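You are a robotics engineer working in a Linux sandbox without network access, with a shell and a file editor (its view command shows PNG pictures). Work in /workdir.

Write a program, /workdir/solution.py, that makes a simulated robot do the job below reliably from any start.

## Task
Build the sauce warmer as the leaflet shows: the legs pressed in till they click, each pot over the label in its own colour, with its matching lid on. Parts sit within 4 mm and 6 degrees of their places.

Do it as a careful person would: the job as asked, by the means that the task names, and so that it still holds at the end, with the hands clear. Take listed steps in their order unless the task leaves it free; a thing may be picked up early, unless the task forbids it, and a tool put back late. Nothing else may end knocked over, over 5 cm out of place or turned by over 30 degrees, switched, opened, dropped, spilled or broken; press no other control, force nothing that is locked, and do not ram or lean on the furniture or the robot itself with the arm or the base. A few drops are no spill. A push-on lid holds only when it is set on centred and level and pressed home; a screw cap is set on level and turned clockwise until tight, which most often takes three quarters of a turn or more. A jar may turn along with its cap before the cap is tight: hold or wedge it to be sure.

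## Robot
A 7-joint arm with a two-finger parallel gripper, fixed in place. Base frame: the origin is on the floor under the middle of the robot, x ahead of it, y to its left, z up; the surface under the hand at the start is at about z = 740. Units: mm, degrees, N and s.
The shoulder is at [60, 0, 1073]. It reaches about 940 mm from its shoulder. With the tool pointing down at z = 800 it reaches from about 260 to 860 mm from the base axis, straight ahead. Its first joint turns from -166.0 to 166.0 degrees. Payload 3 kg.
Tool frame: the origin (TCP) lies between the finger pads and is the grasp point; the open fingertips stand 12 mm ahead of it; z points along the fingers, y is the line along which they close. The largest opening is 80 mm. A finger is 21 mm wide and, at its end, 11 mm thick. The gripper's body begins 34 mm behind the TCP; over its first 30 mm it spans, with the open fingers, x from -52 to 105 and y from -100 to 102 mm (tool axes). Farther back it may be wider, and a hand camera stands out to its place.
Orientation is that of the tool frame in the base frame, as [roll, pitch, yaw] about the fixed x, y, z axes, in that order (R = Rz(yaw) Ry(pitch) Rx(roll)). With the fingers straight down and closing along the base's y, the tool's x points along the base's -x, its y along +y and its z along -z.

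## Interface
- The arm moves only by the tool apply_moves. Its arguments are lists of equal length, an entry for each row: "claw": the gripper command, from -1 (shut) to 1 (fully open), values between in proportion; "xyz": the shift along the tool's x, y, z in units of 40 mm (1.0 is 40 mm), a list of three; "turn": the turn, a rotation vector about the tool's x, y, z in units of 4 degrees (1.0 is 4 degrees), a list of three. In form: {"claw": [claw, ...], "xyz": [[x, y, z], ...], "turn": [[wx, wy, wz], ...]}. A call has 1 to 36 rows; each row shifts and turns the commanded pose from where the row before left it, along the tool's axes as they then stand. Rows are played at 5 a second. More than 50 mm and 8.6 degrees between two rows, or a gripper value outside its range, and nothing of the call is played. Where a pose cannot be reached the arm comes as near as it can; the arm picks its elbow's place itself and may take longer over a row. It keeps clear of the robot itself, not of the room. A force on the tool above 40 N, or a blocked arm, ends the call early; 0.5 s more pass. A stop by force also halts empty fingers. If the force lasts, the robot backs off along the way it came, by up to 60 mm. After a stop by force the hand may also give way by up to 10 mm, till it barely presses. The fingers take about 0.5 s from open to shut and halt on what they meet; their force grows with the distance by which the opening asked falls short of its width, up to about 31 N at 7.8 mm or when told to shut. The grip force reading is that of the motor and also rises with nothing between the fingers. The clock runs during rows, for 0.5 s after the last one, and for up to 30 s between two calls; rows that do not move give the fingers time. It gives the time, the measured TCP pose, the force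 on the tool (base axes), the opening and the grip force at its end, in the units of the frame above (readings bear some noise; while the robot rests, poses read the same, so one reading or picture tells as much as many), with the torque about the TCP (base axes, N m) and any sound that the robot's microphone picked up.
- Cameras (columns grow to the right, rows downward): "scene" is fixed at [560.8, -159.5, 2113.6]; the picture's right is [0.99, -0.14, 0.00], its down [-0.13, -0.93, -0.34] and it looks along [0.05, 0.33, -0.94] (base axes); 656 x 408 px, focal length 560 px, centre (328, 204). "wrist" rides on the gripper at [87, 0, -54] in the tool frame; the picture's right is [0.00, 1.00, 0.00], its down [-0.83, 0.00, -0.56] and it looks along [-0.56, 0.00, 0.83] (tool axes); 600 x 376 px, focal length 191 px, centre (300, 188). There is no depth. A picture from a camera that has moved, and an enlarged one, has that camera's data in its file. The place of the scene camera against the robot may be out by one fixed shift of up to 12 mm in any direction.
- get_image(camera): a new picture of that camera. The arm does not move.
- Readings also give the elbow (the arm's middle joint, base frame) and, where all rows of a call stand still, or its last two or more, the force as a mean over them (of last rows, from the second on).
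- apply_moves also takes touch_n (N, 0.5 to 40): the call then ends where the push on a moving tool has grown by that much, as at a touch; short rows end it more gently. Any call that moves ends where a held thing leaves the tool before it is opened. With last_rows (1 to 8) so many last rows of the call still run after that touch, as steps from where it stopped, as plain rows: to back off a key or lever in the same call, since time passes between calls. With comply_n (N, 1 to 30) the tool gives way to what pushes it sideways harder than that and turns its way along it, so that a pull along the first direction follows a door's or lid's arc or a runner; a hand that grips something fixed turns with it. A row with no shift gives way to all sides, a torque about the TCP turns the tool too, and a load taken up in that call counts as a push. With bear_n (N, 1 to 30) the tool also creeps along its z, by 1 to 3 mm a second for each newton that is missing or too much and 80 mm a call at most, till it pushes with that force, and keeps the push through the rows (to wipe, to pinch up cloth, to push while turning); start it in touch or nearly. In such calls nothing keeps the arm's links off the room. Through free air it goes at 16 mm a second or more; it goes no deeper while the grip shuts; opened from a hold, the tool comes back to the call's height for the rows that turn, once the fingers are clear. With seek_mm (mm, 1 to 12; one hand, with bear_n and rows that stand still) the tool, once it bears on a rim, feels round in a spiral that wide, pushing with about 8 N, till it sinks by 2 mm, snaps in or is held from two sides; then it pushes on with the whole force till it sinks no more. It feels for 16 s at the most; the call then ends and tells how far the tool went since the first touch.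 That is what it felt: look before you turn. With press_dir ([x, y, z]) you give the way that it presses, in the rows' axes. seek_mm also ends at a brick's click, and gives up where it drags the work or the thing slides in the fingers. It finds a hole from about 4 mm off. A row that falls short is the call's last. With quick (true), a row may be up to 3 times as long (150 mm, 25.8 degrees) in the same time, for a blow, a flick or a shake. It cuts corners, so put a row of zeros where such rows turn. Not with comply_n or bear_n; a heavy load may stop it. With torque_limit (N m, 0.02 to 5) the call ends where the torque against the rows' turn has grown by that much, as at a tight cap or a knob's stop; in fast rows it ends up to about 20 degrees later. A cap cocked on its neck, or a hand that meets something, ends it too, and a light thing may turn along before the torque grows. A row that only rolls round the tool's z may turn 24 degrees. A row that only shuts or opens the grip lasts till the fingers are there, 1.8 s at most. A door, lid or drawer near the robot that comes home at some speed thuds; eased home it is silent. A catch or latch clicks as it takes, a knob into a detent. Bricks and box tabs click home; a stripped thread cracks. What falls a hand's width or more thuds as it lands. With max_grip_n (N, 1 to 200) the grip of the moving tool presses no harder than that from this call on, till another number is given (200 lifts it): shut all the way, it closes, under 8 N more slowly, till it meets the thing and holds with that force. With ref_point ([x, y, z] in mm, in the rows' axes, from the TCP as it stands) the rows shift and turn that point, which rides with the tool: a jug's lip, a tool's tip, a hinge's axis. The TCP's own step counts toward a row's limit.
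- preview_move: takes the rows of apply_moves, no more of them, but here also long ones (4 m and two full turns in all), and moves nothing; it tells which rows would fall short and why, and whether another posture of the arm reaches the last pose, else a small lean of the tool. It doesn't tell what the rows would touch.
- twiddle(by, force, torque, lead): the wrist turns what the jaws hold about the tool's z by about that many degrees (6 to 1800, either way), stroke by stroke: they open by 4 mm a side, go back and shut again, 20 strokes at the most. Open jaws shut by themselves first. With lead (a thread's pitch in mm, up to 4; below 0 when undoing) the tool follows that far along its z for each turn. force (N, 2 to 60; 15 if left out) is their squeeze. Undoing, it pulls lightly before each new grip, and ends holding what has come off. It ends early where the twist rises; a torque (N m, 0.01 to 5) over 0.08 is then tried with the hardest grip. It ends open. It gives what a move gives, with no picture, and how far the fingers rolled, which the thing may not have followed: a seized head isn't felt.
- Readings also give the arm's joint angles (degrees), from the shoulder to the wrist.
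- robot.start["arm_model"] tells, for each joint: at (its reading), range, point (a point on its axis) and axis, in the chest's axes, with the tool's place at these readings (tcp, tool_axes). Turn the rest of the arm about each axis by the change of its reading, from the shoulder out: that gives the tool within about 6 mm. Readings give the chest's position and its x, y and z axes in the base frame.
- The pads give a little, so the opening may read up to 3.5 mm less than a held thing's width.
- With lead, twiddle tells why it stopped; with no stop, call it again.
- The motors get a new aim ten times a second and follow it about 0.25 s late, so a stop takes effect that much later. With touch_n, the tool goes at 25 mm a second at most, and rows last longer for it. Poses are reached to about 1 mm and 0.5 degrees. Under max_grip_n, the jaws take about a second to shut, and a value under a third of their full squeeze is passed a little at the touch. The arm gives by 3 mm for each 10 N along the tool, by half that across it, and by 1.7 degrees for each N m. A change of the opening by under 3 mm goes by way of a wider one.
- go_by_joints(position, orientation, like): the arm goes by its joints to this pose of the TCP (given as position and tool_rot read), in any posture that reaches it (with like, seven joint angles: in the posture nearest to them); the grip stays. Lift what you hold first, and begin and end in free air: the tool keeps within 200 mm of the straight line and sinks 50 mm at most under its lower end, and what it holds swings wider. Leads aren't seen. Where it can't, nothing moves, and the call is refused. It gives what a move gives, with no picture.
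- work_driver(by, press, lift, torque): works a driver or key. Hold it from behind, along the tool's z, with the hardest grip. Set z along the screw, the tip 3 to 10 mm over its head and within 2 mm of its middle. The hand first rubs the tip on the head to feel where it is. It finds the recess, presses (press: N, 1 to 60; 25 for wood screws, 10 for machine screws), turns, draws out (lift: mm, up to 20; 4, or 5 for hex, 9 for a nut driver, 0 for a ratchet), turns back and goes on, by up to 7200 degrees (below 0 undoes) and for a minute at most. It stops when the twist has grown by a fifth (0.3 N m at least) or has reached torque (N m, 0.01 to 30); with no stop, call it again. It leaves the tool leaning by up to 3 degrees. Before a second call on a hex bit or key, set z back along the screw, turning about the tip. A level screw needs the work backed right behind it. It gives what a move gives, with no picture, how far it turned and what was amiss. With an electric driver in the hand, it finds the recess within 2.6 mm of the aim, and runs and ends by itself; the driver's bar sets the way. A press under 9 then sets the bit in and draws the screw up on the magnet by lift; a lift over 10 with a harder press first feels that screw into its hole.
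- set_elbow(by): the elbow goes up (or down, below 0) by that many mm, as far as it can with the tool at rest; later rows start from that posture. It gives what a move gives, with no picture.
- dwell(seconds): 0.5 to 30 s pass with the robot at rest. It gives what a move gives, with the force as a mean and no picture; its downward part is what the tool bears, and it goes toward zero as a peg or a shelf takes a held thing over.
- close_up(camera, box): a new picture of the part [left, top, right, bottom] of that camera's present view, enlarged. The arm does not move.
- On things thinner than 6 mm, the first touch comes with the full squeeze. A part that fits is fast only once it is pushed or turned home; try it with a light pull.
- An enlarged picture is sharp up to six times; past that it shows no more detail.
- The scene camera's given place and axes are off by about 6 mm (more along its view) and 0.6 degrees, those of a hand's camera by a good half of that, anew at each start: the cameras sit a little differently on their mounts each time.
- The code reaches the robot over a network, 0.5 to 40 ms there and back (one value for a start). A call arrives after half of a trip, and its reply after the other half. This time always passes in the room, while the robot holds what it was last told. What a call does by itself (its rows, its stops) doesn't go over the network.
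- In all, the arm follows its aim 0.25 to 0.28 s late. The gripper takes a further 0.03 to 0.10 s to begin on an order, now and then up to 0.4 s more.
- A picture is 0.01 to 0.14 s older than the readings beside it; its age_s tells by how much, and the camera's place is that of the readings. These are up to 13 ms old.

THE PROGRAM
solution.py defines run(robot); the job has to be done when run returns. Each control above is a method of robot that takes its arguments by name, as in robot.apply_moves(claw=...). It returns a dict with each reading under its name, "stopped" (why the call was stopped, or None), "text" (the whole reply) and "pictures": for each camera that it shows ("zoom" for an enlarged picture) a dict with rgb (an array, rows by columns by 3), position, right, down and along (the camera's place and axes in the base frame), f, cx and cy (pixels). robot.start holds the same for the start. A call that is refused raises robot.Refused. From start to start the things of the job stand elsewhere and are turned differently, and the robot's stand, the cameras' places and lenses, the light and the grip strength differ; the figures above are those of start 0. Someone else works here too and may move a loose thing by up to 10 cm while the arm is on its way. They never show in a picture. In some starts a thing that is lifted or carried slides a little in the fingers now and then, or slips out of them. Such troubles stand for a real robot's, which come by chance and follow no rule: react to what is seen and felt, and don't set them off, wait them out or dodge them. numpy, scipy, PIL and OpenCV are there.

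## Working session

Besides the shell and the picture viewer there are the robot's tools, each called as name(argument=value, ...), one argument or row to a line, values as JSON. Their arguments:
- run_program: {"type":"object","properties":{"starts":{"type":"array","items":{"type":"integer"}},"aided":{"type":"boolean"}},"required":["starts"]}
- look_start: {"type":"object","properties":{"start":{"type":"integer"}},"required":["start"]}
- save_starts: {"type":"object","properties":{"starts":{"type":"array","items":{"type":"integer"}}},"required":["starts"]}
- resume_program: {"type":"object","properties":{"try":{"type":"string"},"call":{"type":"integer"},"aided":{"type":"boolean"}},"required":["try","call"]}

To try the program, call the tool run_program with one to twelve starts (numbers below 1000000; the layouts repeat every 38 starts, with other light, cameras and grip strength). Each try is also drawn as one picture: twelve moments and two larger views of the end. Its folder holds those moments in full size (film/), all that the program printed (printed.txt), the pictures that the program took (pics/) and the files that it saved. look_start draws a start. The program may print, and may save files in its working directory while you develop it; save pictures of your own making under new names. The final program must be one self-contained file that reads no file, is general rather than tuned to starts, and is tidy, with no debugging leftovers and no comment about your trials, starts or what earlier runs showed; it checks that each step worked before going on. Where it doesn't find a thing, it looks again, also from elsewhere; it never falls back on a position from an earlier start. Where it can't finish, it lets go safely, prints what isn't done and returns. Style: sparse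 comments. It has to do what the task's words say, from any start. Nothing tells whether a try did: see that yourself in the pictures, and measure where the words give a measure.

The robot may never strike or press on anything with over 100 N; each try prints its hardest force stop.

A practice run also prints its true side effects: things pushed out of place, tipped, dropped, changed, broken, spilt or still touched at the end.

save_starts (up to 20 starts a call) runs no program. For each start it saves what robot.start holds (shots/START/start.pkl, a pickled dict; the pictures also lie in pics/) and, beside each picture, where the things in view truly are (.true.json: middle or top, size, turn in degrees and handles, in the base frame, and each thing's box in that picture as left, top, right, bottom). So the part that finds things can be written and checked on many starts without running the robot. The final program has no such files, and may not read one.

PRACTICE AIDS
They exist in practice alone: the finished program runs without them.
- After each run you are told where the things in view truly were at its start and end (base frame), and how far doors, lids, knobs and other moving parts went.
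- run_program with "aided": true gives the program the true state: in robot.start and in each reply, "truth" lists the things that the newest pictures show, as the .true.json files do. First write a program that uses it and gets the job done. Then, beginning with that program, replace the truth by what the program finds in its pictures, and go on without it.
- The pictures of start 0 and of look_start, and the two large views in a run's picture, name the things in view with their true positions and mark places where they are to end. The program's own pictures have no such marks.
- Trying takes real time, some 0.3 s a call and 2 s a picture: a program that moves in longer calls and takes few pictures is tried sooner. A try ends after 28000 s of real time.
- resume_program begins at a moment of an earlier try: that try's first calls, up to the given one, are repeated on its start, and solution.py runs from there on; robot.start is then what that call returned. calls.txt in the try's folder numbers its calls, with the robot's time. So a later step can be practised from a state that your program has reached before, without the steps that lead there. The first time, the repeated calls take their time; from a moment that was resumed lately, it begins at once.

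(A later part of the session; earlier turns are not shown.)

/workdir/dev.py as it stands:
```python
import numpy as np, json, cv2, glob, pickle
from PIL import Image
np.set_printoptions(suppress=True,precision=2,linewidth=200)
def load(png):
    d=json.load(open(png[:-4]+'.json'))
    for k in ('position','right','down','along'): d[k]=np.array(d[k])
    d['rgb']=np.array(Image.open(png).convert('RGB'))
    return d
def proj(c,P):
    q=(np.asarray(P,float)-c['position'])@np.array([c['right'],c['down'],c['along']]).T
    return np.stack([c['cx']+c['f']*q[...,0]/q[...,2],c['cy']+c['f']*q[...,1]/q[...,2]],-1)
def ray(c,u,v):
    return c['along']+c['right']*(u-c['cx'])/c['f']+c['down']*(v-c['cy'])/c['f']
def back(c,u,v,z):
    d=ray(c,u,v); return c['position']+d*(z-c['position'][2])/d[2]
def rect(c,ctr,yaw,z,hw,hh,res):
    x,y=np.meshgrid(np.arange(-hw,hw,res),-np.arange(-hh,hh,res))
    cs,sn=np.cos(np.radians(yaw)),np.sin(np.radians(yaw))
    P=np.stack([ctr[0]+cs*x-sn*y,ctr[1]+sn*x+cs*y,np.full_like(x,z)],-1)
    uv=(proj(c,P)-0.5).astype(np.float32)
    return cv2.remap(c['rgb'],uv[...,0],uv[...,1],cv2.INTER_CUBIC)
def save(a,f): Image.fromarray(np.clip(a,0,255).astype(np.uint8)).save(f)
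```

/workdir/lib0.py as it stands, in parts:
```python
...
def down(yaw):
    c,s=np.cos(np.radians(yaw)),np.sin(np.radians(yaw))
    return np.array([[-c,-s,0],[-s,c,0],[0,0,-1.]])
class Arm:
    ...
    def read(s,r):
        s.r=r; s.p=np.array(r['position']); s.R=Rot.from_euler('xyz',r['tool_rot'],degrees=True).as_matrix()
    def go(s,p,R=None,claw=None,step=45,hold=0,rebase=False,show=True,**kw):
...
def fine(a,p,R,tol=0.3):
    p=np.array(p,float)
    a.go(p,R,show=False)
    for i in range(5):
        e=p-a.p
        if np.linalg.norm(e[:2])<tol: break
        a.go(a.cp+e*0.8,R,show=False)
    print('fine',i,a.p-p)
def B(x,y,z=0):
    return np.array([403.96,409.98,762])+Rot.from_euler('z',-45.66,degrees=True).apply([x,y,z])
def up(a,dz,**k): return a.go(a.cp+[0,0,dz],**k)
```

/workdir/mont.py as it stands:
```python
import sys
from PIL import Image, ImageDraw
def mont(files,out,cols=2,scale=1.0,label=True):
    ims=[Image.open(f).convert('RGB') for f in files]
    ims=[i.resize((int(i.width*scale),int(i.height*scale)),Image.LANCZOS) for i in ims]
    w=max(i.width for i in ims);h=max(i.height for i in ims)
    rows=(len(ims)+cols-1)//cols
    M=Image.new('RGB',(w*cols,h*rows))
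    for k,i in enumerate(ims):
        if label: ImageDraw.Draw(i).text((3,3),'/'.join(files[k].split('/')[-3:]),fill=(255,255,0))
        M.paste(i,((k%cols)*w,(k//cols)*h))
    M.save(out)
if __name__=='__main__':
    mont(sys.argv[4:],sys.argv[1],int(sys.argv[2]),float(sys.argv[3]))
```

run_program(
  starts=[38,40,44,46,49,55,59,62,64,67,72,73],
  aided=true,
)

```text
start 38: the program ran to its end; ended at 29 s after 24 calls; force stops 0; side effects: none; picture: runs/011_start38/film.png
truly, at the start (base frame, mm): slate base middle [495.0, 489.0, 751.0], turned 38.0 degrees; warmer plate middle [260.0, 658.0, 758.0], turned 51.0 degrees; tealight middle [410.0, 295.0, 748.0], turned -176.0 degrees; red sauce pot middle [802.0, 124.0, 769.0], turned 135.0 degrees; red pot lid middle [719.0, 54.0, 759.0], turned 116.0 degrees; tealight middle [469.0, 206.0, 748.0], turned -68.0 degrees; black sauce pot middle [904.0, 202.0, 769.0], turned 155.0 degrees; black pot lid middle [629.0, 317.0, 755.0], turned 173.0 degrees; tealight middle [778.0, 257.0, 752.0], turned -116.0 degrees; pink sauce pot middle [890.0, 90.0, 765.0], turned -122.0 degrees; pink pot lid middle [711.0, 363.0, 755.0], turned 164.0 degrees; warmer leg middle [288.0, 518.0, 800.0], turned 141.0 degrees; warmer leg middle [326.0, 565.0, 800.0], turned 141.0 degrees; warmer leg middle [364.0, 611.0, 800.0], turned 141.0 degrees; warmer leg middle [402.0, 657.0, 800.0], turned 141.0 degrees; green pot tray middle [750.0, 177.0, 747.0], turned -45.0 degrees
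truly, at the end (base frame, mm): slate base middle [495.0, 489.0, 751.0], turned 38.0 degrees; warmer plate middle [260.0, 658.0, 758.0], turned 51.0 degrees; tealight middle [410.0, 295.0, 748.0], turned -176.0 degrees; red sauce pot middle [802.0, 124.0, 769.0], turned 135.0 degrees; red pot lid middle [719.0, 54.0, 759.0], turned 116.0 degrees; tealight middle [469.0, 206.0, 748.0], turned -68.0 degrees; black sauce pot middle [904.0, 202.0, 769.0], turned 155.0 degrees; black pot lid middle [629.0, 317.0, 755.0], turned 173.0 degrees; tealight middle [778.0, 257.0, 752.0], turned -116.0 degrees; pink sauce pot middle [890.0, 90.0, 765.0], turned -122.0 degrees; pink pot lid middle [711.0, 363.0, 755.0], turned 164.0 degrees; warmer leg middle [288.0, 518.0, 800.0], turned 141.0 degrees; warmer leg middle [326.0, 565.0, 800.0], turned 141.0 degrees; warmer leg middle [364.0, 611.0, 800.0], turned 141.0 degrees; warmer leg middle [402.0, 657.0, 800.0], turned 141.0 degrees; green leg tray middle [287.0, 635.0, 753.0], turned -39.0 degrees

start 40: the program ran to its end; ended at 29 s after 24 calls; force stops 0; side effects: none; picture: runs/011_start40/film.png
truly, at the start (base frame, mm): slate base middle [522.0, 351.0, 751.0], turned -52.0 degrees; warmer plate middle [258.0, 586.0, 758.0], turned 39.0 degrees; tealight middle [837.0, 180.0, 752.0], turned -143.0 degrees; red sauce pot middle [929.0, 67.0, 765.0], turned 47.0 degrees; red pot lid middle [533.0, 140.0, 755.0], turned 2.0 degrees; tealight middle [389.0, 216.0, 748.0], turned 136.0 degrees; black sauce pot middle [686.0, 390.0, 765.0], turned -167.0 degrees; black pot lid middle [709.0, 4.0, 759.0], turned 44.0 degrees; tealight middle [845.0, -34.0, 748.0], turned -101.0 degrees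; pink sauce pot middle [452.0, 180.0, 765.0], turned -139.0 degrees; pink pot lid middle [754.0, 192.0, 759.0], turned 42.0 degrees; warmer leg middle [257.0, 443.0, 800.0], turned 129.0 degrees; warmer leg middle [304.0, 481.0, 800.0], turned 129.0 degrees; warmer leg middle [351.0, 519.0, 800.0], turned 129.0 degrees; warmer leg middle [397.0, 556.0, 800.0], turned 129.0 degrees
truly, at the end (base frame, mm): slate base middle [522.0, 351.0, 751.0], turned -52.0 degrees; warmer plate middle [258.0, 586.0, 758.0], turned 39.0 degrees; tealight middle [837.0, 180.0, 752.0], turned -143.0 degrees; red sauce pot middle [929.0, 67.0, 765.0], turned 47.0 degrees; red pot lid middle [533.0, 140.0, 755.0], turned 2.0 degrees; tealight middle [389.0, 216.0, 748.0], turned 136.0 degrees; black sauce pot middle [686.0, 390.0, 765.0], turned -167.0 degrees; black pot lid middle [709.0, 4.0, 759.0], turned 44.0 degrees; tealight middle [845.0, -34.0, 748.0], turned -101.0 degrees; pink sauce pot middle [452.0, 180.0, 765.0], turned -139.0 degrees; pink pot lid middle [754.0, 192.0, 759.0], turned 42.0 degrees; warmer leg middle [257.0, 443.0, 800.0], turned 129.0 degrees; warmer leg middle [304.0, 481.0, 800.0], turned 129.0 degrees; warmer leg middle [351.0, 519.0, 800.0], turned 129.0 degrees; warmer leg middle [397.0, 556.0, 800.0], turned 129.0 degrees; green leg tray middle [280.0, 558.0, 753.0], turned -51.0 degrees

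start 44: the program ran to its end; ended at 30 s after 24 calls; force stops 0; side effects: none; picture: runs/011_start44/film.png
truly, at the start (base frame, mm): slate base middle [213.0, 548.0, 751.0], turned 32.0 degrees; warmer plate middle [-27.0, 816.0, 758.0], turned 37.0 degrees; tealight middle [314.0, 443.0, 748.0], turned 125.0 degrees; red sauce pot middle [542.0, 368.0, 769.0], turned 41.0 degrees; red pot lid middle [413.0, 540.0, 755.0], turned 104.0 degrees; tealight middle [226.0, 333.0, 748.0], turned 35.0 degrees; black sauce pot middle [697.0, 309.0, 765.0], turned -19.0 degrees; black pot lid middle [474.0, 111.0, 755.0], turned 164.0 degrees; tealight middle [607.0, 484.0, 748.0], turned -155.0 degrees; pink sauce pot middle [448.0, 195.0, 769.0], turned 135.0 degrees; pink pot lid middle [413.0, 317.0, 759.0], turned -40.0 degrees; warmer leg middle [-33.0, 674.0, 800.0], turned 127.0 degrees; warmer leg middle [15.0, 710.0, 800.0], turned 127.0 degrees; warmer leg middle [63.0, 746.0, 800.0], turned 127.0 degrees; warmer leg middle [111.0, 783.0, 800.0], turned 127.0 degrees
truly, at the end (base frame, mm): slate base middle [213.0, 548.0, 751.0], turned 32.0 degrees; warmer plate middle [-27.0, 816.0, 758.0], turned 37.0 degrees; tealight middle [314.0, 443.0, 748.0], turned 125.0 degrees; red sauce pot middle [542.0, 368.0, 769.0], turned 41.0 degrees; red pot lid middle [413.0, 540.0, 755.0], turned 104.0 degrees; tealight middle [226.0, 333.0, 748.0], turned 35.0 degrees; black sauce pot middle [697.0, 309.0, 765.0], turned -19.0 degrees; black pot lid middle [474.0, 111.0, 755.0], turned 164.0 degrees; tealight middle [607.0, 484.0, 748.0], turned -155.0 degrees; pink sauce pot middle [448.0, 195.0, 769.0], turned 135.0 degrees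; pink pot lid middle [413.0, 317.0, 759.0], turned -40.0 degrees; warmer leg middle [-33.0, 674.0, 800.0], turned 127.0 degrees; warmer leg middle [15.0, 710.0, 800.0], turned 127.0 degrees; warmer leg middle [63.0, 746.0, 800.0], turned 127.0 degrees; green pot tray middle [467.0, 318.0, 747.0], turned -45.0 degrees; warmer leaflet middle [488.0, 756.0, 873.0], turned -44.0 degrees

start 46: the program ran to its end; ended at 31 s after 24 calls; force stops 0; side effects: none; picture: runs/011_start46/film.png
truly, at the start (base frame, mm): slate base middle [681.0, 14.0, 751.0], turned 72.0 degrees; warmer plate middle [590.0, 402.0, 758.0], turned 9.0 degrees; tealight middle [685.0, -375.0, 752.0], turned -137.0 degrees; red sauce pot middle [525.0, -461.0, 765.0], turned -163.0 degrees; red pot lid middle [657.0, -255.0, 759.0], turned -57.0 degrees; tealight middle [789.0, -446.0, 748.0], turned 175.0 degrees; black sauce pot middle [811.0, -359.0, 765.0], turned 62.0 degrees; black pot lid middle [504.0, -375.0, 759.0], turned 91.0 degrees; tealight middle [470.0, -2.0, 748.0], turned -23.0 degrees; pink sauce pot middle [479.0, -136.0, 765.0], turned -156.0 degrees; pink pot lid middle [824.0, -241.0, 755.0], turned 16.0 degrees; warmer leg middle [520.0, 279.0, 800.0], turned 99.0 degrees; warmer leg middle [579.0, 289.0, 800.0], turned 99.0 degrees; warmer leg middle [638.0, 299.0, 800.0], turned 99.0 degrees; warmer leg middle [697.0, 309.0, 800.0], turned 99.0 degrees; green pot tray middle [605.0, -305.0, 747.0], turned -90.0 degrees
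truly, at the end (base frame, mm): slate base middle [681.0, 14.0, 751.0], turned 72.0 degrees; warmer plate middle [590.0, 402.0, 758.0], turned 9.0 degrees; tealight middle [685.0, -375.0, 752.0], turned -137.0 degrees; red sauce pot middle [525.0, -461.0, 765.0], turned -163.0 degrees; red pot lid middle [657.0, -255.0, 759.0], turned -57.0 degrees; tealight middle [789.0, -446.0, 748.0], turned 175.0 degrees; black sauce pot middle [811.0, -359.0, 765.0], turned 62.0 degrees; black pot lid middle [504.0, -375.0, 759.0], turned 91.0 degrees; tealight middle [470.0, -2.0, 748.0], turned -23.0 degrees; pink sauce pot middle [479.0, -136.0, 765.0], turned -156.0 degrees; warmer leg middle [520.0, 279.0, 800.0], turned 99.0 degrees; warmer leg middle [579.0, 289.0, 800.0], turned 99.0 degrees; warmer leg middle [638.0, 299.0, 800.0], turned 99.0 degrees; warmer leg middle [697.0, 309.0, 800.0], turned 99.0 degrees; warmer leaflet middle [907.0, 29.0, 873.0], turned -87.0 degrees; green pot tray middle [605.0, -305.0, 747.0], turned -90.0 degrees

start 49: the program ran to its end; ended at 30 s after 24 calls; force stops 0; side effects: none; picture: runs/011_start49/film.png
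truly, at the start (base frame, mm): slate base middle [375.0, 446.0, 751.0], turned -142.0 degrees; warmer plate middle [196.0, 664.0, 758.0], turned 41.0 degrees; tealight middle [582.0, 474.0, 748.0], turned 17.0 degrees; red sauce pot middle [675.0, 291.0, 769.0], turned -39.0 degrees; red pot lid middle [781.0, 235.0, 759.0], turned -35.0 degrees; tealight middle [660.0, 404.0, 748.0], turned -48.0 degrees; black sauce pot middle [801.0, 78.0, 765.0], turned 68.0 degrees; black pot lid middle [696.0, -6.0, 755.0], turned 138.0 degrees; tealight middle [421.0, 185.0, 748.0], turned 20.0 degrees; pink sauce pot middle [589.0, 109.0, 769.0], turned 22.0 degrees; pink pot lid middle [401.0, 277.0, 755.0], turned 90.0 degrees; warmer leg middle [201.0, 522.0, 800.0], turned 131.0 degrees; warmer leg middle [246.0, 561.0, 800.0], turned 131.0 degrees; warmer leg middle [291.0, 601.0, 800.0], turned 131.0 degrees; warmer leg middle [336.0, 640.0, 800.0], turned 131.0 degrees; green pot tray middle [679.0, 183.0, 747.0], turned -46.0 degrees
truly, at the end (base frame, mm): slate base middle [375.0, 446.0, 751.0], turned -142.0 degrees; warmer plate middle [196.0, 664.0, 758.0], turned 41.0 degrees; tealight middle [582.0, 474.0, 748.0], turned 17.0 degrees; red sauce pot middle [675.0, 291.0, 769.0], turned -39.0 degrees; red pot lid middle [781.0, 235.0, 759.0], turned -35.0 degrees; tealight middle [660.0, 404.0, 748.0], turned -48.0 degrees; black sauce pot middle [801.0, 78.0, 765.0], turned 68.0 degrees; black pot lid middle [696.0, -6.0, 755.0], turned 138.0 degrees; tealight middle [421.0, 185.0, 748.0], turned 20.0 degrees; pink sauce pot middle [589.0, 109.0, 769.0], turned 22.0 degrees; pink pot lid middle [401.0, 277.0, 755.0], turned 90.0 degrees; warmer leg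 middle [201.0, 522.0, 800.0], turned 131.0 degrees; warmer leg middle [246.0, 561.0, 800.0], turned 131.0 degrees; warmer leg middle [291.0, 601.0, 800.0], turned 131.0 degrees; green leg tray middle [219.0, 637.0, 753.0], turned -49.0 degrees; warmer leaflet middle [608.0, 655.0, 873.0], turned -47.0 degrees

start 55: the program ran to its end; ended at 30 s after 24 calls; force stops 0; side effects: none; picture: runs/011_start55/film.png
truly, at the start (base frame, mm): slate base middle [267.0, 496.0, 751.0], turned 54.0 degrees; warmer plate middle [-29.0, 726.0, 758.0], turned 54.0 degrees; tealight middle [356.0, 235.0, 752.0], turned -53.0 degrees; red sauce pot middle [643.0, 335.0, 765.0], turned -21.0 degrees; red pot lid middle [465.0, 24.0, 755.0], turned -142.0 degrees; tealight middle [424.0, 376.0, 752.0], turned 150.0 degrees; black sauce pot middle [699.0, 229.0, 765.0], turned -11.0 degrees; black pot lid middle [71.0, 404.0, 755.0], turned -29.0 degrees; tealight middle [449.0, 166.0, 752.0], turned 127.0 degrees; pink sauce pot middle [544.0, 98.0, 765.0], turned -176.0 degrees; pink pot lid middle [417.0, 279.0, 759.0], turned 40.0 degrees; warmer leg middle [8.0, 588.0, 800.0], turned 144.0 degrees; warmer leg middle [43.0, 637.0, 800.0], turned 144.0 degrees; warmer leg middle [78.0, 686.0, 800.0], turned 144.0 degrees; warmer leg middle [113.0, 734.0, 800.0], turned 144.0 degrees; green leg tray middle [0.0, 705.0, 753.0], turned -36.0 degrees
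truly, at the end (base frame, mm): slate base middle [267.0, 496.0, 751.0], turned 54.0 degrees; warmer plate middle [-29.0, 726.0, 758.0], turned 54.0 degrees; tealight middle [356.0, 235.0, 752.0], turned -53.0 degrees; red sauce pot middle [643.0, 335.0, 765.0], turned -21.0 degrees; red pot lid middle [465.0, 24.0, 755.0], turned -142.0 degrees; tealight middle [424.0, 376.0, 752.0], turned 150.0 degrees; black sauce pot middle [699.0, 229.0, 765.0], turned -11.0 degrees; black pot lid middle [71.0, 404.0, 755.0], turned -29.0 degrees; tealight middle [449.0, 166.0, 752.0], turned 127.0 degrees; pink sauce pot middle [544.0, 98.0, 765.0], turned -176.0 degrees; pink pot lid middle [417.0, 279.0, 759.0], turned 40.0 degrees; warmer leg middle [8.0, 588.0, 800.0], turned 144.0 degrees; warmer leg middle [43.0, 637.0, 800.0], turned 144.0 degrees; warmer leg middle [78.0, 686.0, 800.0], turned 144.0 degrees; warmer leg middle [113.0, 734.0, 800.0], turned 144.0 degrees; warmer leaflet middle [468.0, 684.0, 873.0], turned -46.0 degrees

start 59: the program ran to its end; ended at 31 s after 24 calls; force stops 0; side effects: none; picture: runs/011_start59/film.png
truly, at the start (base frame, mm): slate base middle [453.0, 467.0, 751.0], turned -45.0 degrees; warmer plate middle [189.0, 734.0, 758.0], turned 52.0 degrees; tealight middle [836.0, 397.0, 748.0], turned 29.0 degrees; red sauce pot middle [753.0, 113.0, 765.0], turned 90.0 degrees; red pot lid middle [594.0, 505.0, 755.0], turned -27.0 degrees; tealight middle [453.0, 627.0, 748.0], turned -118.0 degrees; black sauce pot middle [582.0, 158.0, 769.0], turned 162.0 degrees; black pot lid middle [853.0, 188.0, 755.0], turned -132.0 degrees; tealight middle [890.0, 252.0, 748.0], turned -165.0 degrees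; pink sauce pot middle [423.0, 314.0, 765.0], turned 164.0 degrees; pink pot lid middle [691.0, 35.0, 755.0], turned 88.0 degrees; warmer leg middle [221.0, 595.0, 800.0], turned 142.0 degrees; warmer leg middle [258.0, 643.0, 800.0], turned 142.0 degrees; warmer leg middle [294.0, 690.0, 800.0], turned 142.0 degrees; warmer leg middle [331.0, 738.0, 800.0], turned 142.0 degrees; green pot tray middle [679.0, 247.0, 747.0], turned -45.0 degrees
truly, at the end (base frame, mm): slate base middle [453.0, 467.0, 751.0], turned -45.0 degrees; warmer plate middle [189.0, 734.0, 758.0], turned 52.0 degrees; tealight middle [836.0, 397.0, 748.0], turned 29.0 degrees; red sauce pot middle [753.0, 113.0, 765.0], turned 90.0 degrees; red pot lid middle [594.0, 505.0, 755.0], turned -27.0 degrees; tealight middle [453.0, 627.0, 748.0], turned -118.0 degrees; black sauce pot middle [582.0, 158.0, 769.0], turned 162.0 degrees; black pot lid middle [853.0, 188.0, 755.0], turned -132.0 degrees; tealight middle [890.0, 252.0, 748.0], turned -165.0 degrees; pink sauce pot middle [423.0, 314.0, 765.0], turned 164.0 degrees; pink pot lid middle [691.0, 35.0, 755.0], turned 88.0 degrees; warmer leg middle [221.0, 595.0, 800.0], turned 142.0 degrees; warmer leg middle [258.0, 643.0, 800.0], turned 142.0 degrees; warmer leg middle [294.0, 690.0, 800.0], turned 142.0 degrees; warmer leg middle [331.0, 738.0, 800.0], turned 142.0 degrees; warmer leaflet middle [703.0, 668.0, 873.0], turned -48.0 degrees

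start 62: the program ran to its end; ended at 30 s after 24 calls; force stops 0; side effects: none; picture: runs/011_start62/film.png
truly, at the start (base frame, mm): slate base middle [528.0, 409.0, 751.0], turned -46.0 degrees; warmer plate middle [260.0, 648.0, 758.0], turned 49.0 degrees; tealight middle [655.0, 466.0, 748.0], turned -161.0 degrees; red sauce pot middle [653.0, 148.0, 769.0], turned -168.0 degrees; red pot lid middle [882.0, 189.0, 759.0], turned -115.0 degrees; tealight middle [725.0, 57.0, 752.0], turned -2.0 degrees; black sauce pot middle [872.0, 345.0, 765.0], turned -56.0 degrees; black pot lid middle [422.0, 293.0, 755.0], turned -53.0 degrees; tealight middle [522.0, 219.0, 748.0], turned 180.0 degrees; pink sauce pot middle [831.0, 44.0, 765.0], turned -42.0 degrees; pink pot lid middle [702.0, 224.0, 759.0], turned 41.0 degrees; warmer leg middle [284.0, 508.0, 800.0], turned 139.0 degrees; warmer leg middle [324.0, 553.0, 800.0], turned 139.0 degrees; warmer leg middle [363.0, 599.0, 800.0], turned 139.0 degrees; warmer leg middle [402.0, 644.0, 800.0], turned 139.0 degrees; green leg tray middle [287.0, 625.0, 753.0], turned -41.0 degrees
truly, at the end (base frame, mm): slate base middle [528.0, 409.0, 751.0], turned -46.0 degrees; warmer plate middle [260.0, 648.0, 758.0], turned 49.0 degrees; tealight middle [655.0, 466.0, 748.0], turned -161.0 degrees; red sauce pot middle [653.0, 148.0, 769.0], turned -168.0 degrees; red pot lid middle [882.0, 189.0, 759.0], turned -115.0 degrees; tealight middle [725.0, 57.0, 752.0], turned -2.0 degrees; black sauce pot middle [872.0, 345.0, 765.0], turned -56.0 degrees; black pot lid middle [422.0, 293.0, 755.0], turned -53.0 degrees; tealight middle [522.0, 219.0, 748.0], turned 180.0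 degrees; pink sauce pot middle [831.0, 44.0, 765.0], turned -42.0 degrees; pink pot lid middle [702.0, 224.0, 759.0], turned 41.0 degrees; warmer leg middle [284.0, 508.0, 800.0], turned 139.0 degrees; warmer leg middle [324.0, 553.0, 800.0], turned 139.0 degrees; warmer leg middle [363.0, 599.0, 800.0], turned 139.0 degrees; warmer leg middle [402.0, 644.0, 800.0], turned 139.0 degrees; warmer leaflet middle [721.0, 630.0, 873.0], turned -40.0 degrees

start 64: the program ran to its end; ended at 29 s after 24 calls; force stops 0; side effects: none; picture: runs/011_start64/film.png
truly, at the start (base frame, mm): slate base middle [611.0, -15.0, 751.0], turned 170.0 degrees; warmer plate middle [609.0, 307.0, 758.0], turned 3.0 degrees; tealight middle [755.0, -176.0, 748.0], turned -76.0 degrees; red sauce pot middle [443.0, -177.0, 765.0], turned 13.0 degrees; red pot lid middle [646.0, -528.0, 755.0], turned 8.0 degrees; tealight middle [511.0, -312.0, 752.0], turned 170.0 degrees; black sauce pot middle [818.0, -418.0, 765.0], turned 157.0 degrees; black pot lid middle [522.0, -415.0, 759.0], turned -60.0 degrees; tealight middle [666.0, -304.0, 752.0], turned -123.0 degrees; pink sauce pot middle [571.0, -160.0, 765.0], turned -29.0 degrees; pink pot lid middle [608.0, -424.0, 759.0], turned -141.0 degrees; warmer leg middle [525.0, 192.0, 800.0], turned 93.0 degrees; warmer leg middle [585.0, 195.0, 800.0], turned 93.0 degrees; warmer leg middle [645.0, 199.0, 800.0], turned 93.0 degrees; warmer leg middle [705.0, 202.0, 800.0], turned 93.0 degrees; green pot tray middle [605.0, -355.0, 747.0], turned -90.0 degrees
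truly, at the end (base frame, mm): slate base middle [611.0, -15.0, 751.0], turned 170.0 degrees; warmer plate middle [609.0, 307.0, 758.0], turned 3.0 degrees; tealight middle [755.0, -176.0, 748.0], turned -76.0 degrees; red sauce pot middle [443.0, -177.0, 765.0], turned 13.0 degrees; red pot lid middle [646.0, -528.0, 755.0], turned 8.0 degrees; tealight middle [511.0, -312.0, 752.0], turned 170.0 degrees; black sauce pot middle [818.0, -418.0, 765.0], turned 157.0 degrees; black pot lid middle [522.0, -415.0, 759.0], turned -60.0 degrees; tealight middle [666.0, -304.0, 752.0], turned -123.0 degrees; pink sauce pot middle [571.0, -160.0, 765.0], turned -29.0 degrees; pink pot lid middle [608.0, -424.0, 759.0], turned -141.0 degrees; warmer leg middle [525.0, 192.0, 800.0], turned 93.0 degrees; warmer leg middle [585.0, 195.0, 800.0], turned 93.0 degrees; warmer leg middle [645.0, 199.0, 800.0], turned 93.0 degrees; warmer leg middle [705.0, 202.0, 800.0], turned 93.0 degrees; green leg tray middle [611.0, 272.0, 753.0], turned -87.0 degrees

start 67: the program ran to its end; ended at 30 s after 24 calls; force stops 0; side effects: none; picture: runs/011_start67/film.png
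truly, at the start (base frame, mm): slate base middle [359.0, 536.0, 751.0], turned 45.0 degrees; warmer plate middle [127.0, 728.0, 758.0], turned 48.0 degrees; tealight middle [736.0, 425.0, 748.0], turned 109.0 degrees; red sauce pot middle [760.0, 176.0, 765.0], turned 158.0 degrees; red pot lid middle [487.0, 200.0, 759.0], turned -50.0 degrees; tealight middle [670.0, 228.0, 752.0], turned 161.0 degrees; black sauce pot middle [733.0, 298.0, 769.0], turned -118.0 degrees; black pot lid middle [544.0, 522.0, 755.0], turned -85.0 degrees; tealight middle [669.0, 96.0, 748.0], turned -170.0 degrees; pink sauce pot middle [396.0, 384.0, 765.0], turned -48.0 degrees; pink pot lid middle [406.0, 278.0, 755.0], turned 103.0 degrees; warmer leg middle [148.0, 588.0, 800.0], turned 138.0 degrees; warmer leg middle [188.0, 632.0, 800.0], turned 138.0 degrees; warmer leg middle [228.0, 677.0, 800.0], turned 138.0 degrees; warmer leg middle [268.0, 721.0, 800.0], turned 138.0 degrees; green pot tray middle [608.0, 247.0, 747.0], turned -45.0 degrees
truly, at the end (base frame, mm): slate base middle [359.0, 536.0, 751.0], turned 45.0 degrees; warmer plate middle [127.0, 728.0, 758.0], turned 48.0 degrees; tealight middle [736.0, 425.0, 748.0], turned 109.0 degrees; red sauce pot middle [760.0, 176.0, 765.0], turned 158.0 degrees; red pot lid middle [487.0, 200.0, 759.0], turned -50.0 degrees; tealight middle [670.0, 228.0, 752.0], turned 161.0 degrees; black sauce pot middle [733.0, 298.0, 769.0], turned -118.0 degrees; black pot lid middle [544.0, 522.0, 755.0], turned -85.0 degrees; tealight middle [669.0, 96.0, 748.0], turned -170.0 degrees; pink sauce pot middle [396.0, 384.0, 765.0], turned -48.0 degrees; pink pot lid middle [406.0, 278.0, 755.0], turned 103.0 degrees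; warmer leg middle [148.0, 588.0, 800.0], turned 138.0 degrees; warmer leg middle [188.0, 632.0, 800.0], turned 138.0 degrees; warmer leg middle [228.0, 677.0, 800.0], turned 138.0 degrees; warmer leg middle [268.0, 721.0, 800.0], turned 138.0 degrees; green leg tray middle [153.0, 705.0, 753.0], turned -42.0 degrees

start 72: the program ran to its end; ended at 30 s after 24 calls; force stops 0; side effects: none; picture: runs/011_start72/film.png
truly, at the start (base frame, mm): slate base middle [531.0, 208.0, 751.0], turned 54.0 degrees; warmer plate middle [214.0, 575.0, 758.0], turned 35.0 degrees; tealight middle [597.0, -92.0, 748.0], turned -100.0 degrees; red sauce pot middle [710.0, -25.0, 769.0], turned -137.0 degrees; red pot lid middle [796.0, 93.0, 759.0], turned -137.0 degrees; tealight middle [490.0, 417.0, 748.0], turned -107.0 degrees; black sauce pot middle [837.0, 216.0, 765.0], turned 146.0 degrees; black pot lid middle [576.0, 43.0, 759.0], turned -37.0 degrees; tealight middle [731.0, 144.0, 752.0], turned 33.0 degrees; pink sauce pot middle [889.0, 1.0, 765.0], turned 7.0 degrees; pink pot lid middle [677.0, 54.0, 759.0], turned -10.0 degrees; warmer leg middle [203.0, 433.0, 800.0], turned 125.0 degrees; warmer leg middle [252.0, 467.0, 800.0], turned 125.0 degrees; warmer leg middle [301.0, 501.0, 800.0], turned 125.0 degrees; warmer leg middle [350.0, 536.0, 800.0], turned 125.0 degrees; green pot tray middle [714.0, 71.0, 747.0], turned -45.0 degrees
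truly, at the end (base frame, mm): slate base middle [531.0, 208.0, 751.0], turned 54.0 degrees; warmer plate middle [214.0, 575.0, 758.0], turned 35.0 degrees; tealight middle [597.0, -92.0, 748.0], turned -100.0 degrees; red sauce pot middle [710.0, -25.0, 769.0], turned -137.0 degrees; red pot lid middle [796.0, 93.0, 759.0], turned -137.0 degrees; tealight middle [490.0, 417.0, 748.0], turned -107.0 degrees; black sauce pot middle [837.0, 216.0, 765.0], turned 146.0 degrees; black pot lid middle [576.0, 43.0, 759.0], turned -37.0 degrees; tealight middle [731.0, 144.0, 752.0], turned 33.0 degrees; pink sauce pot middle [889.0, 1.0, 765.0], turned 7.0 degrees; pink pot lid middle [677.0, 54.0, 759.0], turned -10.0 degrees; warmer leg middle [203.0, 433.0, 800.0], turned 125.0 degrees; warmer leg middle [252.0, 467.0, 800.0], turned 125.0 degrees; warmer leg middle [301.0, 501.0, 800.0], turned 125.0 degrees; warmer leg middle [350.0, 536.0, 800.0], turned 125.0 degrees; green pot tray middle [714.0, 71.0, 747.0], turned -45.0 degrees

start 73: the program ran to its end; ended at 30 s after 24 calls; force stops 0; side effects: none; picture: runs/011_start73/film.png
truly, at the start (base frame, mm): slate base middle [652.0, 72.0, 751.0], turned -114.0 degrees; warmer plate middle [606.0, 436.0, 758.0], turned -7.0 degrees; tealight middle [414.0, -62.0, 748.0], turned -53.0 degrees; red sauce pot middle [649.0, -197.0, 769.0], turned 104.0 degrees; red pot lid middle [691.0, -410.0, 755.0], turned -140.0 degrees; tealight middle [412.0, -195.0, 748.0], turned -150.0 degrees; black sauce pot middle [683.0, -281.0, 769.0], turned 15.0 degrees; black pot lid middle [538.0, -167.0, 759.0], turned 73.0 degrees; tealight middle [819.0, -338.0, 748.0], turned 104.0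 degrees; pink sauce pot middle [505.0, -329.0, 769.0], turned 90.0 degrees; pink pot lid middle [467.0, 36.0, 755.0], turned 110.0 degrees; warmer leg middle [502.0, 338.0, 800.0], turned 83.0 degrees; warmer leg middle [562.0, 331.0, 800.0], turned 83.0 degrees; warmer leg middle [621.0, 323.0, 800.0], turned 83.0 degrees; warmer leg middle [681.0, 315.0, 800.0], turned 83.0 degrees; green pot tray middle [605.0, -255.0, 747.0], turned -90.0 degrees
truly, at the end (base frame, mm): slate base middle [652.0, 72.0, 751.0], turned -114.0 degrees; warmer plate middle [606.0, 436.0, 758.0], turned -7.0 degrees; tealight middle [414.0, -62.0, 748.0], turned -53.0 degrees; red sauce pot middle [649.0, -197.0, 769.0], turned 104.0 degrees; red pot lid middle [691.0, -410.0, 755.0], turned -140.0 degrees; tealight middle [412.0, -195.0, 748.0], turned -150.0 degrees; black sauce pot middle [683.0, -281.0, 769.0], turned 15.0 degrees; black pot lid middle [538.0, -167.0, 759.0], turned 73.0 degrees; tealight middle [819.0, -338.0, 748.0], turned 104.0 degrees; pink sauce pot middle [505.0, -329.0, 769.0], turned 90.0 degrees; pink pot lid middle [467.0, 36.0, 755.0], turned 110.0 degrees; warmer leg middle [502.0, 338.0, 800.0], turned 83.0 degrees; warmer leg middle [562.0, 331.0, 800.0], turned 83.0 degrees; warmer leg middle [621.0, 323.0, 800.0], turned 83.0 degrees; warmer leg middle [681.0, 315.0, 800.0], turned 83.0 degrees; warmer leaflet middle [911.0, 161.0, 873.0], turned -89.0 degrees
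```

```bash
cd /workdir; ls runs; python3 - <<'E'
import json,glob
for f in sorted(glob.glob('runs/*/truth.json')):
    d=json.load(open(f)); print(f,len(d),[t for t in d if 'leaf' in t['name']], [t['name'] for t in d if not any(k in t['name'] for k in ('pot','leg','tea','warmer','slate'))])
E
```

```text
002_start1
004_start1
005_start37
006_start37
007_start37
008_start37
009_start37
010_start37
011_start38
011_start40
011_start44
011_start46
011_start49
011_start55
011_start59
011_start62
011_start64
011_start67
011_start72
011_start73
runs/011_start38/truth.json 18 [{'name': 'warmer leaflet', 'centre': [752.0, 617.0, 873.0], 'size': [420.0, 193.0, 265.0], 'yaw': -43.0, 'tilt': 0, 'foot_top_z': [740.0, 1005.0]}] []
runs/011_start40/truth.json 18 [{'name': 'warmer leaflet', 'centre': [780.0, 539.0, 873.0], 'size': [420.0, 193.0, 265.0], 'yaw': -45.0, 'tilt': 0, 'foot_top_z': [740.0, 1005.0]}] []
runs/011_start44/truth.json 18 [{'name': 'warmer leaflet', 'centre': [488.0, 756.0, 873.0], 'size': [420.0, 193.0, 265.0], 'yaw': -44.0, 'tilt': 0, 'foot_top_z': [740.0, 1005.0]}] []
runs/011_start46/truth.json 18 [{'name': 'warmer leaflet', 'centre': [907.0, 29.0, 873.0], 'size': [420.0, 193.0, 265.0], 'yaw': -87.0, 'tilt': 0, 'foot_top_z': [740.0, 1005.0]}] []
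runs/011_start49/truth.json 18 [{'name': 'warmer leaflet', 'centre': [608.0, 655.0, 873.0], 'size': [420.0, 193.0, 265.0], 'yaw': -47.0, 'tilt': 0, 'foot_top_z': [740.0, 1005.0]}] []
runs/011_start55/truth.json 18 [{'name': 'warmer leaflet', 'centre': [468.0, 684.0, 873.0], 'size': [420.0, 193.0, 265.0], 'yaw': -46.0, 'tilt': 0, 'foot_top_z': [740.0, 1005.0]}] []
runs/011_start59/truth.json 18 [{'name': 'warmer leaflet', 'centre': [703.0, 668.0, 873.0], 'size': [420.0, 193.0, 265.0], 'yaw': -48.0, 'tilt': 0, 'foot_top_z': [740.0, 1005.0]}] []
runs/011_start62/truth.json 18 [{'name': 'warmer leaflet', 'centre': [721.0, 630.0, 873.0], 'size': [420.0, 193.0, 265.0], 'yaw': -40.0, 'tilt': 0, 'foot_top_z': [740.0, 1005.0]}] []
runs/011_start64/truth.json 18 [{'name': 'warmer leaflet', 'centre': [919.0, 12.0, 873.0], 'size': [420.0, 193.0, 265.0], 'yaw': -88.0, 'tilt': 0, 'foot_top_z': [740.0, 1005.0]}] []
runs/011_start67/truth.json 18 [{'name': 'warmer leaflet', 'centre': [616.0, 692.0, 873.0], 'size': [420.0, 193.0, 265.0], 'yaw': -45.0, 'tilt': 0, 'foot_top_z': [740.0, 1005.0]}] []
runs/011_start72/truth.json 18 [{'name': 'warmer leaflet', 'centre': [740.0, 502.0, 873.0], 'size': [420.0, 193.0, 265.0], 'yaw': -44.0, 'tilt': 0, 'foot_top_z': [740.0, 1005.0]}] []
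runs/011_start73/truth.json 18 [{'name': 'warmer leaflet', 'centre': [911.0, 161.0, 873.0], 'size': [420.0, 193.0, 265.0], 'yaw': -89.0, 'tilt': 0, 'foot_top_z': [740.0, 1005.0]}] []
```

```bash
cd /workdir
P=runs/011_start59/pics; python3 mont.py tmp/a.png 3 1 $(ls $P/*.png | tail -n +3)
cat > t_col.py <<'E'
from dev import *
from scipy.ndimage import map_coordinates
def samp(c,P):
    uv=proj(c,P); h,w=c['rgb'].shape[:2]
    if (uv<2).any() or (uv[:,0]>w-2).any() or (uv[:,1]>(240 if w==600 else h-2)).any(): return None
    return np.median(np.array([map_coordinates(c['rgb'][...,k].astype(float),[uv[:,1]-.5,uv[:,0]-.5],order=1) for k in range(3)]),1)
def ring(c,r,z):
    a=np.linspace(0,6.28,20); return np.c_[c[0]+r*np.cos(a),c[1]+r*np.sin(a),0*a+z]
from collections import defaultdict
for d in sorted(glob.glob('runs/011_*')):
    T=json.load(open(d+'/truth.json'))
    cams=[load(f) for f in sorted(glob.glob(d+'/pics/*wrist.png'))[1:]]
    S=defaultdict(list)
    for c in cams:
        for t in T:
            n=t['name'];z=t['foot_top_z'][0];y=np.radians(t['yaw']); ey=np.array([-np.sin(y),np.cos(y),0])
            if n=='tealight': P=ring(t['centre'],8,z+16);k='tea'
            elif 'lid' in n: P=ring(t['centre'],17,z+10);k=n[:3]+'L'
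            elif n=='slate base':
                P=ring(t['centre'],30,762);k='slate'
                v=samp(c,ring(t['centre'],175,740)); 
                if v is not None: S['wood'].append(v)
            elif n=='green pot tray': P=ring(t['centre'],70,744);k='tray'
            elif n=='warmer plate': P=ring(t['centre'],35,761);k='plate'
            elif 'leaf' in n: P=ring(np.array(t['centre'])-ey*88,2,755);k='paper'
            else: continue
            v=samp(c,P)
            if v is not None: S[k].append(v)
    w=np.median(S['wood'],0)
    print(d[-2:],w.astype(int),' '.join(f"{k}:"+','.join(str(int(x)) for x in np.median(S[k],0)/w*[170,128,90]) for k in ('tea','redL','pinL','blaL','slate','tray','plate','paper') if S[k]))
E
python3 t_col.py
```

```text
38 [133 109  79] tea:219,201,181 redL:138,29,20 pinL:201,96,129 blaL:45,40,41 slate:72,71,75 tray:95,117,95 plate:202,190,185 paper:200,182,172
40 [102  82  64] tea:221,200,176 redL:161,37,28 pinL:201,94,125 blaL:32,30,32 slate:68,68,71 tray:102,125,102 plate:233,221,211 paper:209,191,175
44 [162 122  92] tea:202,180,152 redL:146,43,32 pinL:168,77,97 blaL:29,22,22 slate:73,68,68 tray:98,107,86 plate:198,182,168 paper:178,158,139
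46 [156 119  92] tea:198,178,153 redL:149,31,23 pinL:172,76,101 blaL:28,24,24 slate:60,57,59 tray:90,105,82 plate:192,178,167 paper:171,153,138
49 [110  94  75] tea:238,217,189 redL:150,36,27 pinL:223,101,137 blaL:35,29,32 slate:61,61,64 tray:99,124,99 plate:181,171,162 paper:200,183,168
55 [140 105  71] tea:226,206,187 redL:156,35,27 pinL:193,88,121 blaL:77,70,72 slate:75,72,75 tray:100,120,98 plate:198,188,185 paper:164,150,142
59 [129  94  66] tea:208,194,173 redL:158,42,32 pinL:178,78,110 blaL:32,26,24 slate:61,61,64 tray:99,123,99 plate:188,181,174 paper:191,177,165
62 [137 111  82] tea:233,213,193 redL:135,30,23 pinL:192,87,120 blaL:60,54,55 slate:68,68,73 tray:100,119,99 plate:196,184,179 paper:207,190,179
64 [125  96  69] tea:226,206,183 redL:141,30,19 pinL:191,83,115 blaL:31,27,26 slate:71,68,71 tray:103,119,99 plate:221,208,199 paper:209,191,177
67 [122  93  66] tea:218,203,186 redL:144,30,23 pinL:210,94,137 blaL:44,38,37 slate:68,68,73 tray:107,135,112 plate:199,191,189 paper:209,196,188
72 [127 103  87] tea:245,224,185 redL:147,36,26 pinL:194,90,112 blaL:43,40,39 slate:70,70,68 tray:103,101,78 plate:249,238,215 paper:203,186,159
73 [158 123  93] tea:214,191,162 redL:143,32,22 pinL:201,101,122 blaL:42,36,35 slate:72,68,67 tray:102,118,91 plate:204,188,174 paper:191,171,152
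```

View /workdir/tmp/a.png

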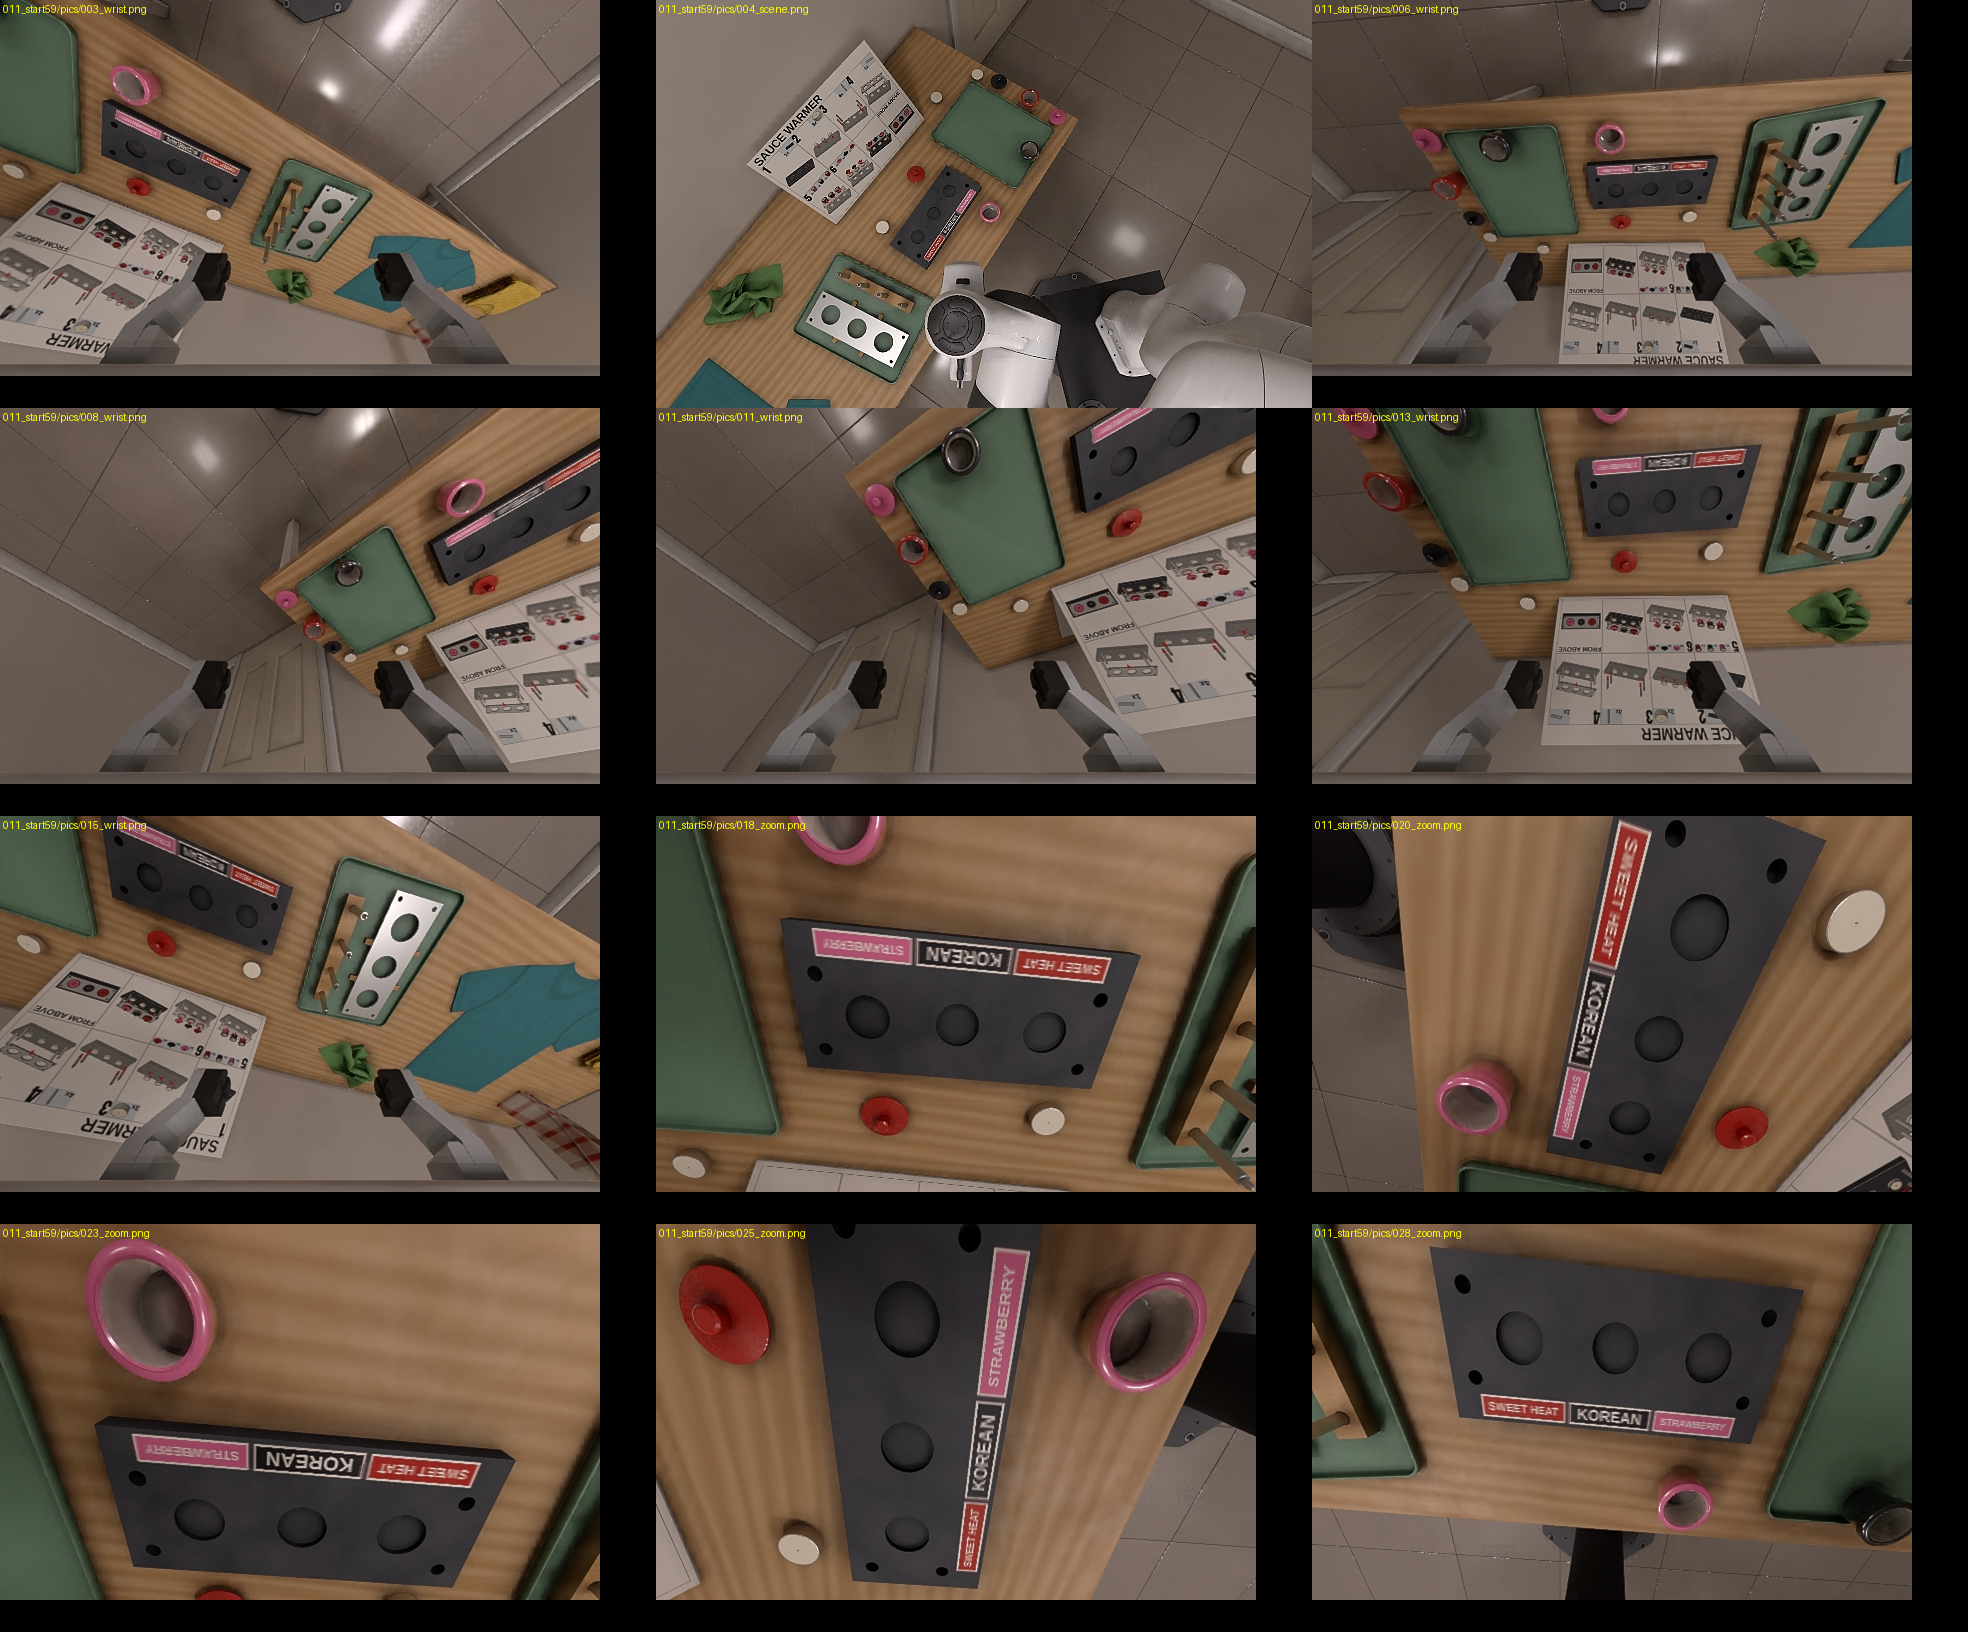

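```bash
cd /workdir
sed -n '47,56p' runs/007_start37/calls.txt
cat lib0.py > solution.py; cat >> solution.py <<'E'
def run(robot):
    a=Arm(robot); a.claw=-1
    R=down(45)
    a.go(B(-124,-25.5,120),R)
    for off in ((1,0),(0,1.3),(-1.7,0),(0,-2.3)):
        fine(a,B(-124+off[0],-25.5+off[1],82),R)
        r=up(a,-11,touch_n=6,step=2)
        print('off',off,a.p-B(-124,-25.5,78))
        a.go(B(-124+off[0],-25.5+off[1],84),R,show=False)
    fine(a,B(-124+2.5,-25.5,80),R)
    up(a,-6,touch_n=3,step=1)
    r=robot.apply_moves(claw=[-1]*4,xyz=[[0,0,0]]*4,turn=[[0,0,0]]*4,bear_n=8,seek_mm=5); a.read(r); print(r['text'][-500:], a.p-B(-124,-25.5,78))
    a.cp=a.p.copy(); a.cR=a.R.copy()
    up(a,25,step=3)
    fine(a,B(-124,-25.5,82),R)
    up(a,-14,touch_n=10,step=2)
    for i in range(9): up(a,-0.8,hold=2)
E
```

```text
47 45.6 s close_up
48 45.6 s close_up
49 46.5 s apply_moves
50 47.9 s apply_moves
51 49.0 s apply_moves
52 49.8 s apply_moves
53 50.5 s apply_moves
54 50.5 s close_up
55 51.2 s apply_moves
56 52.0 s apply_moves
```

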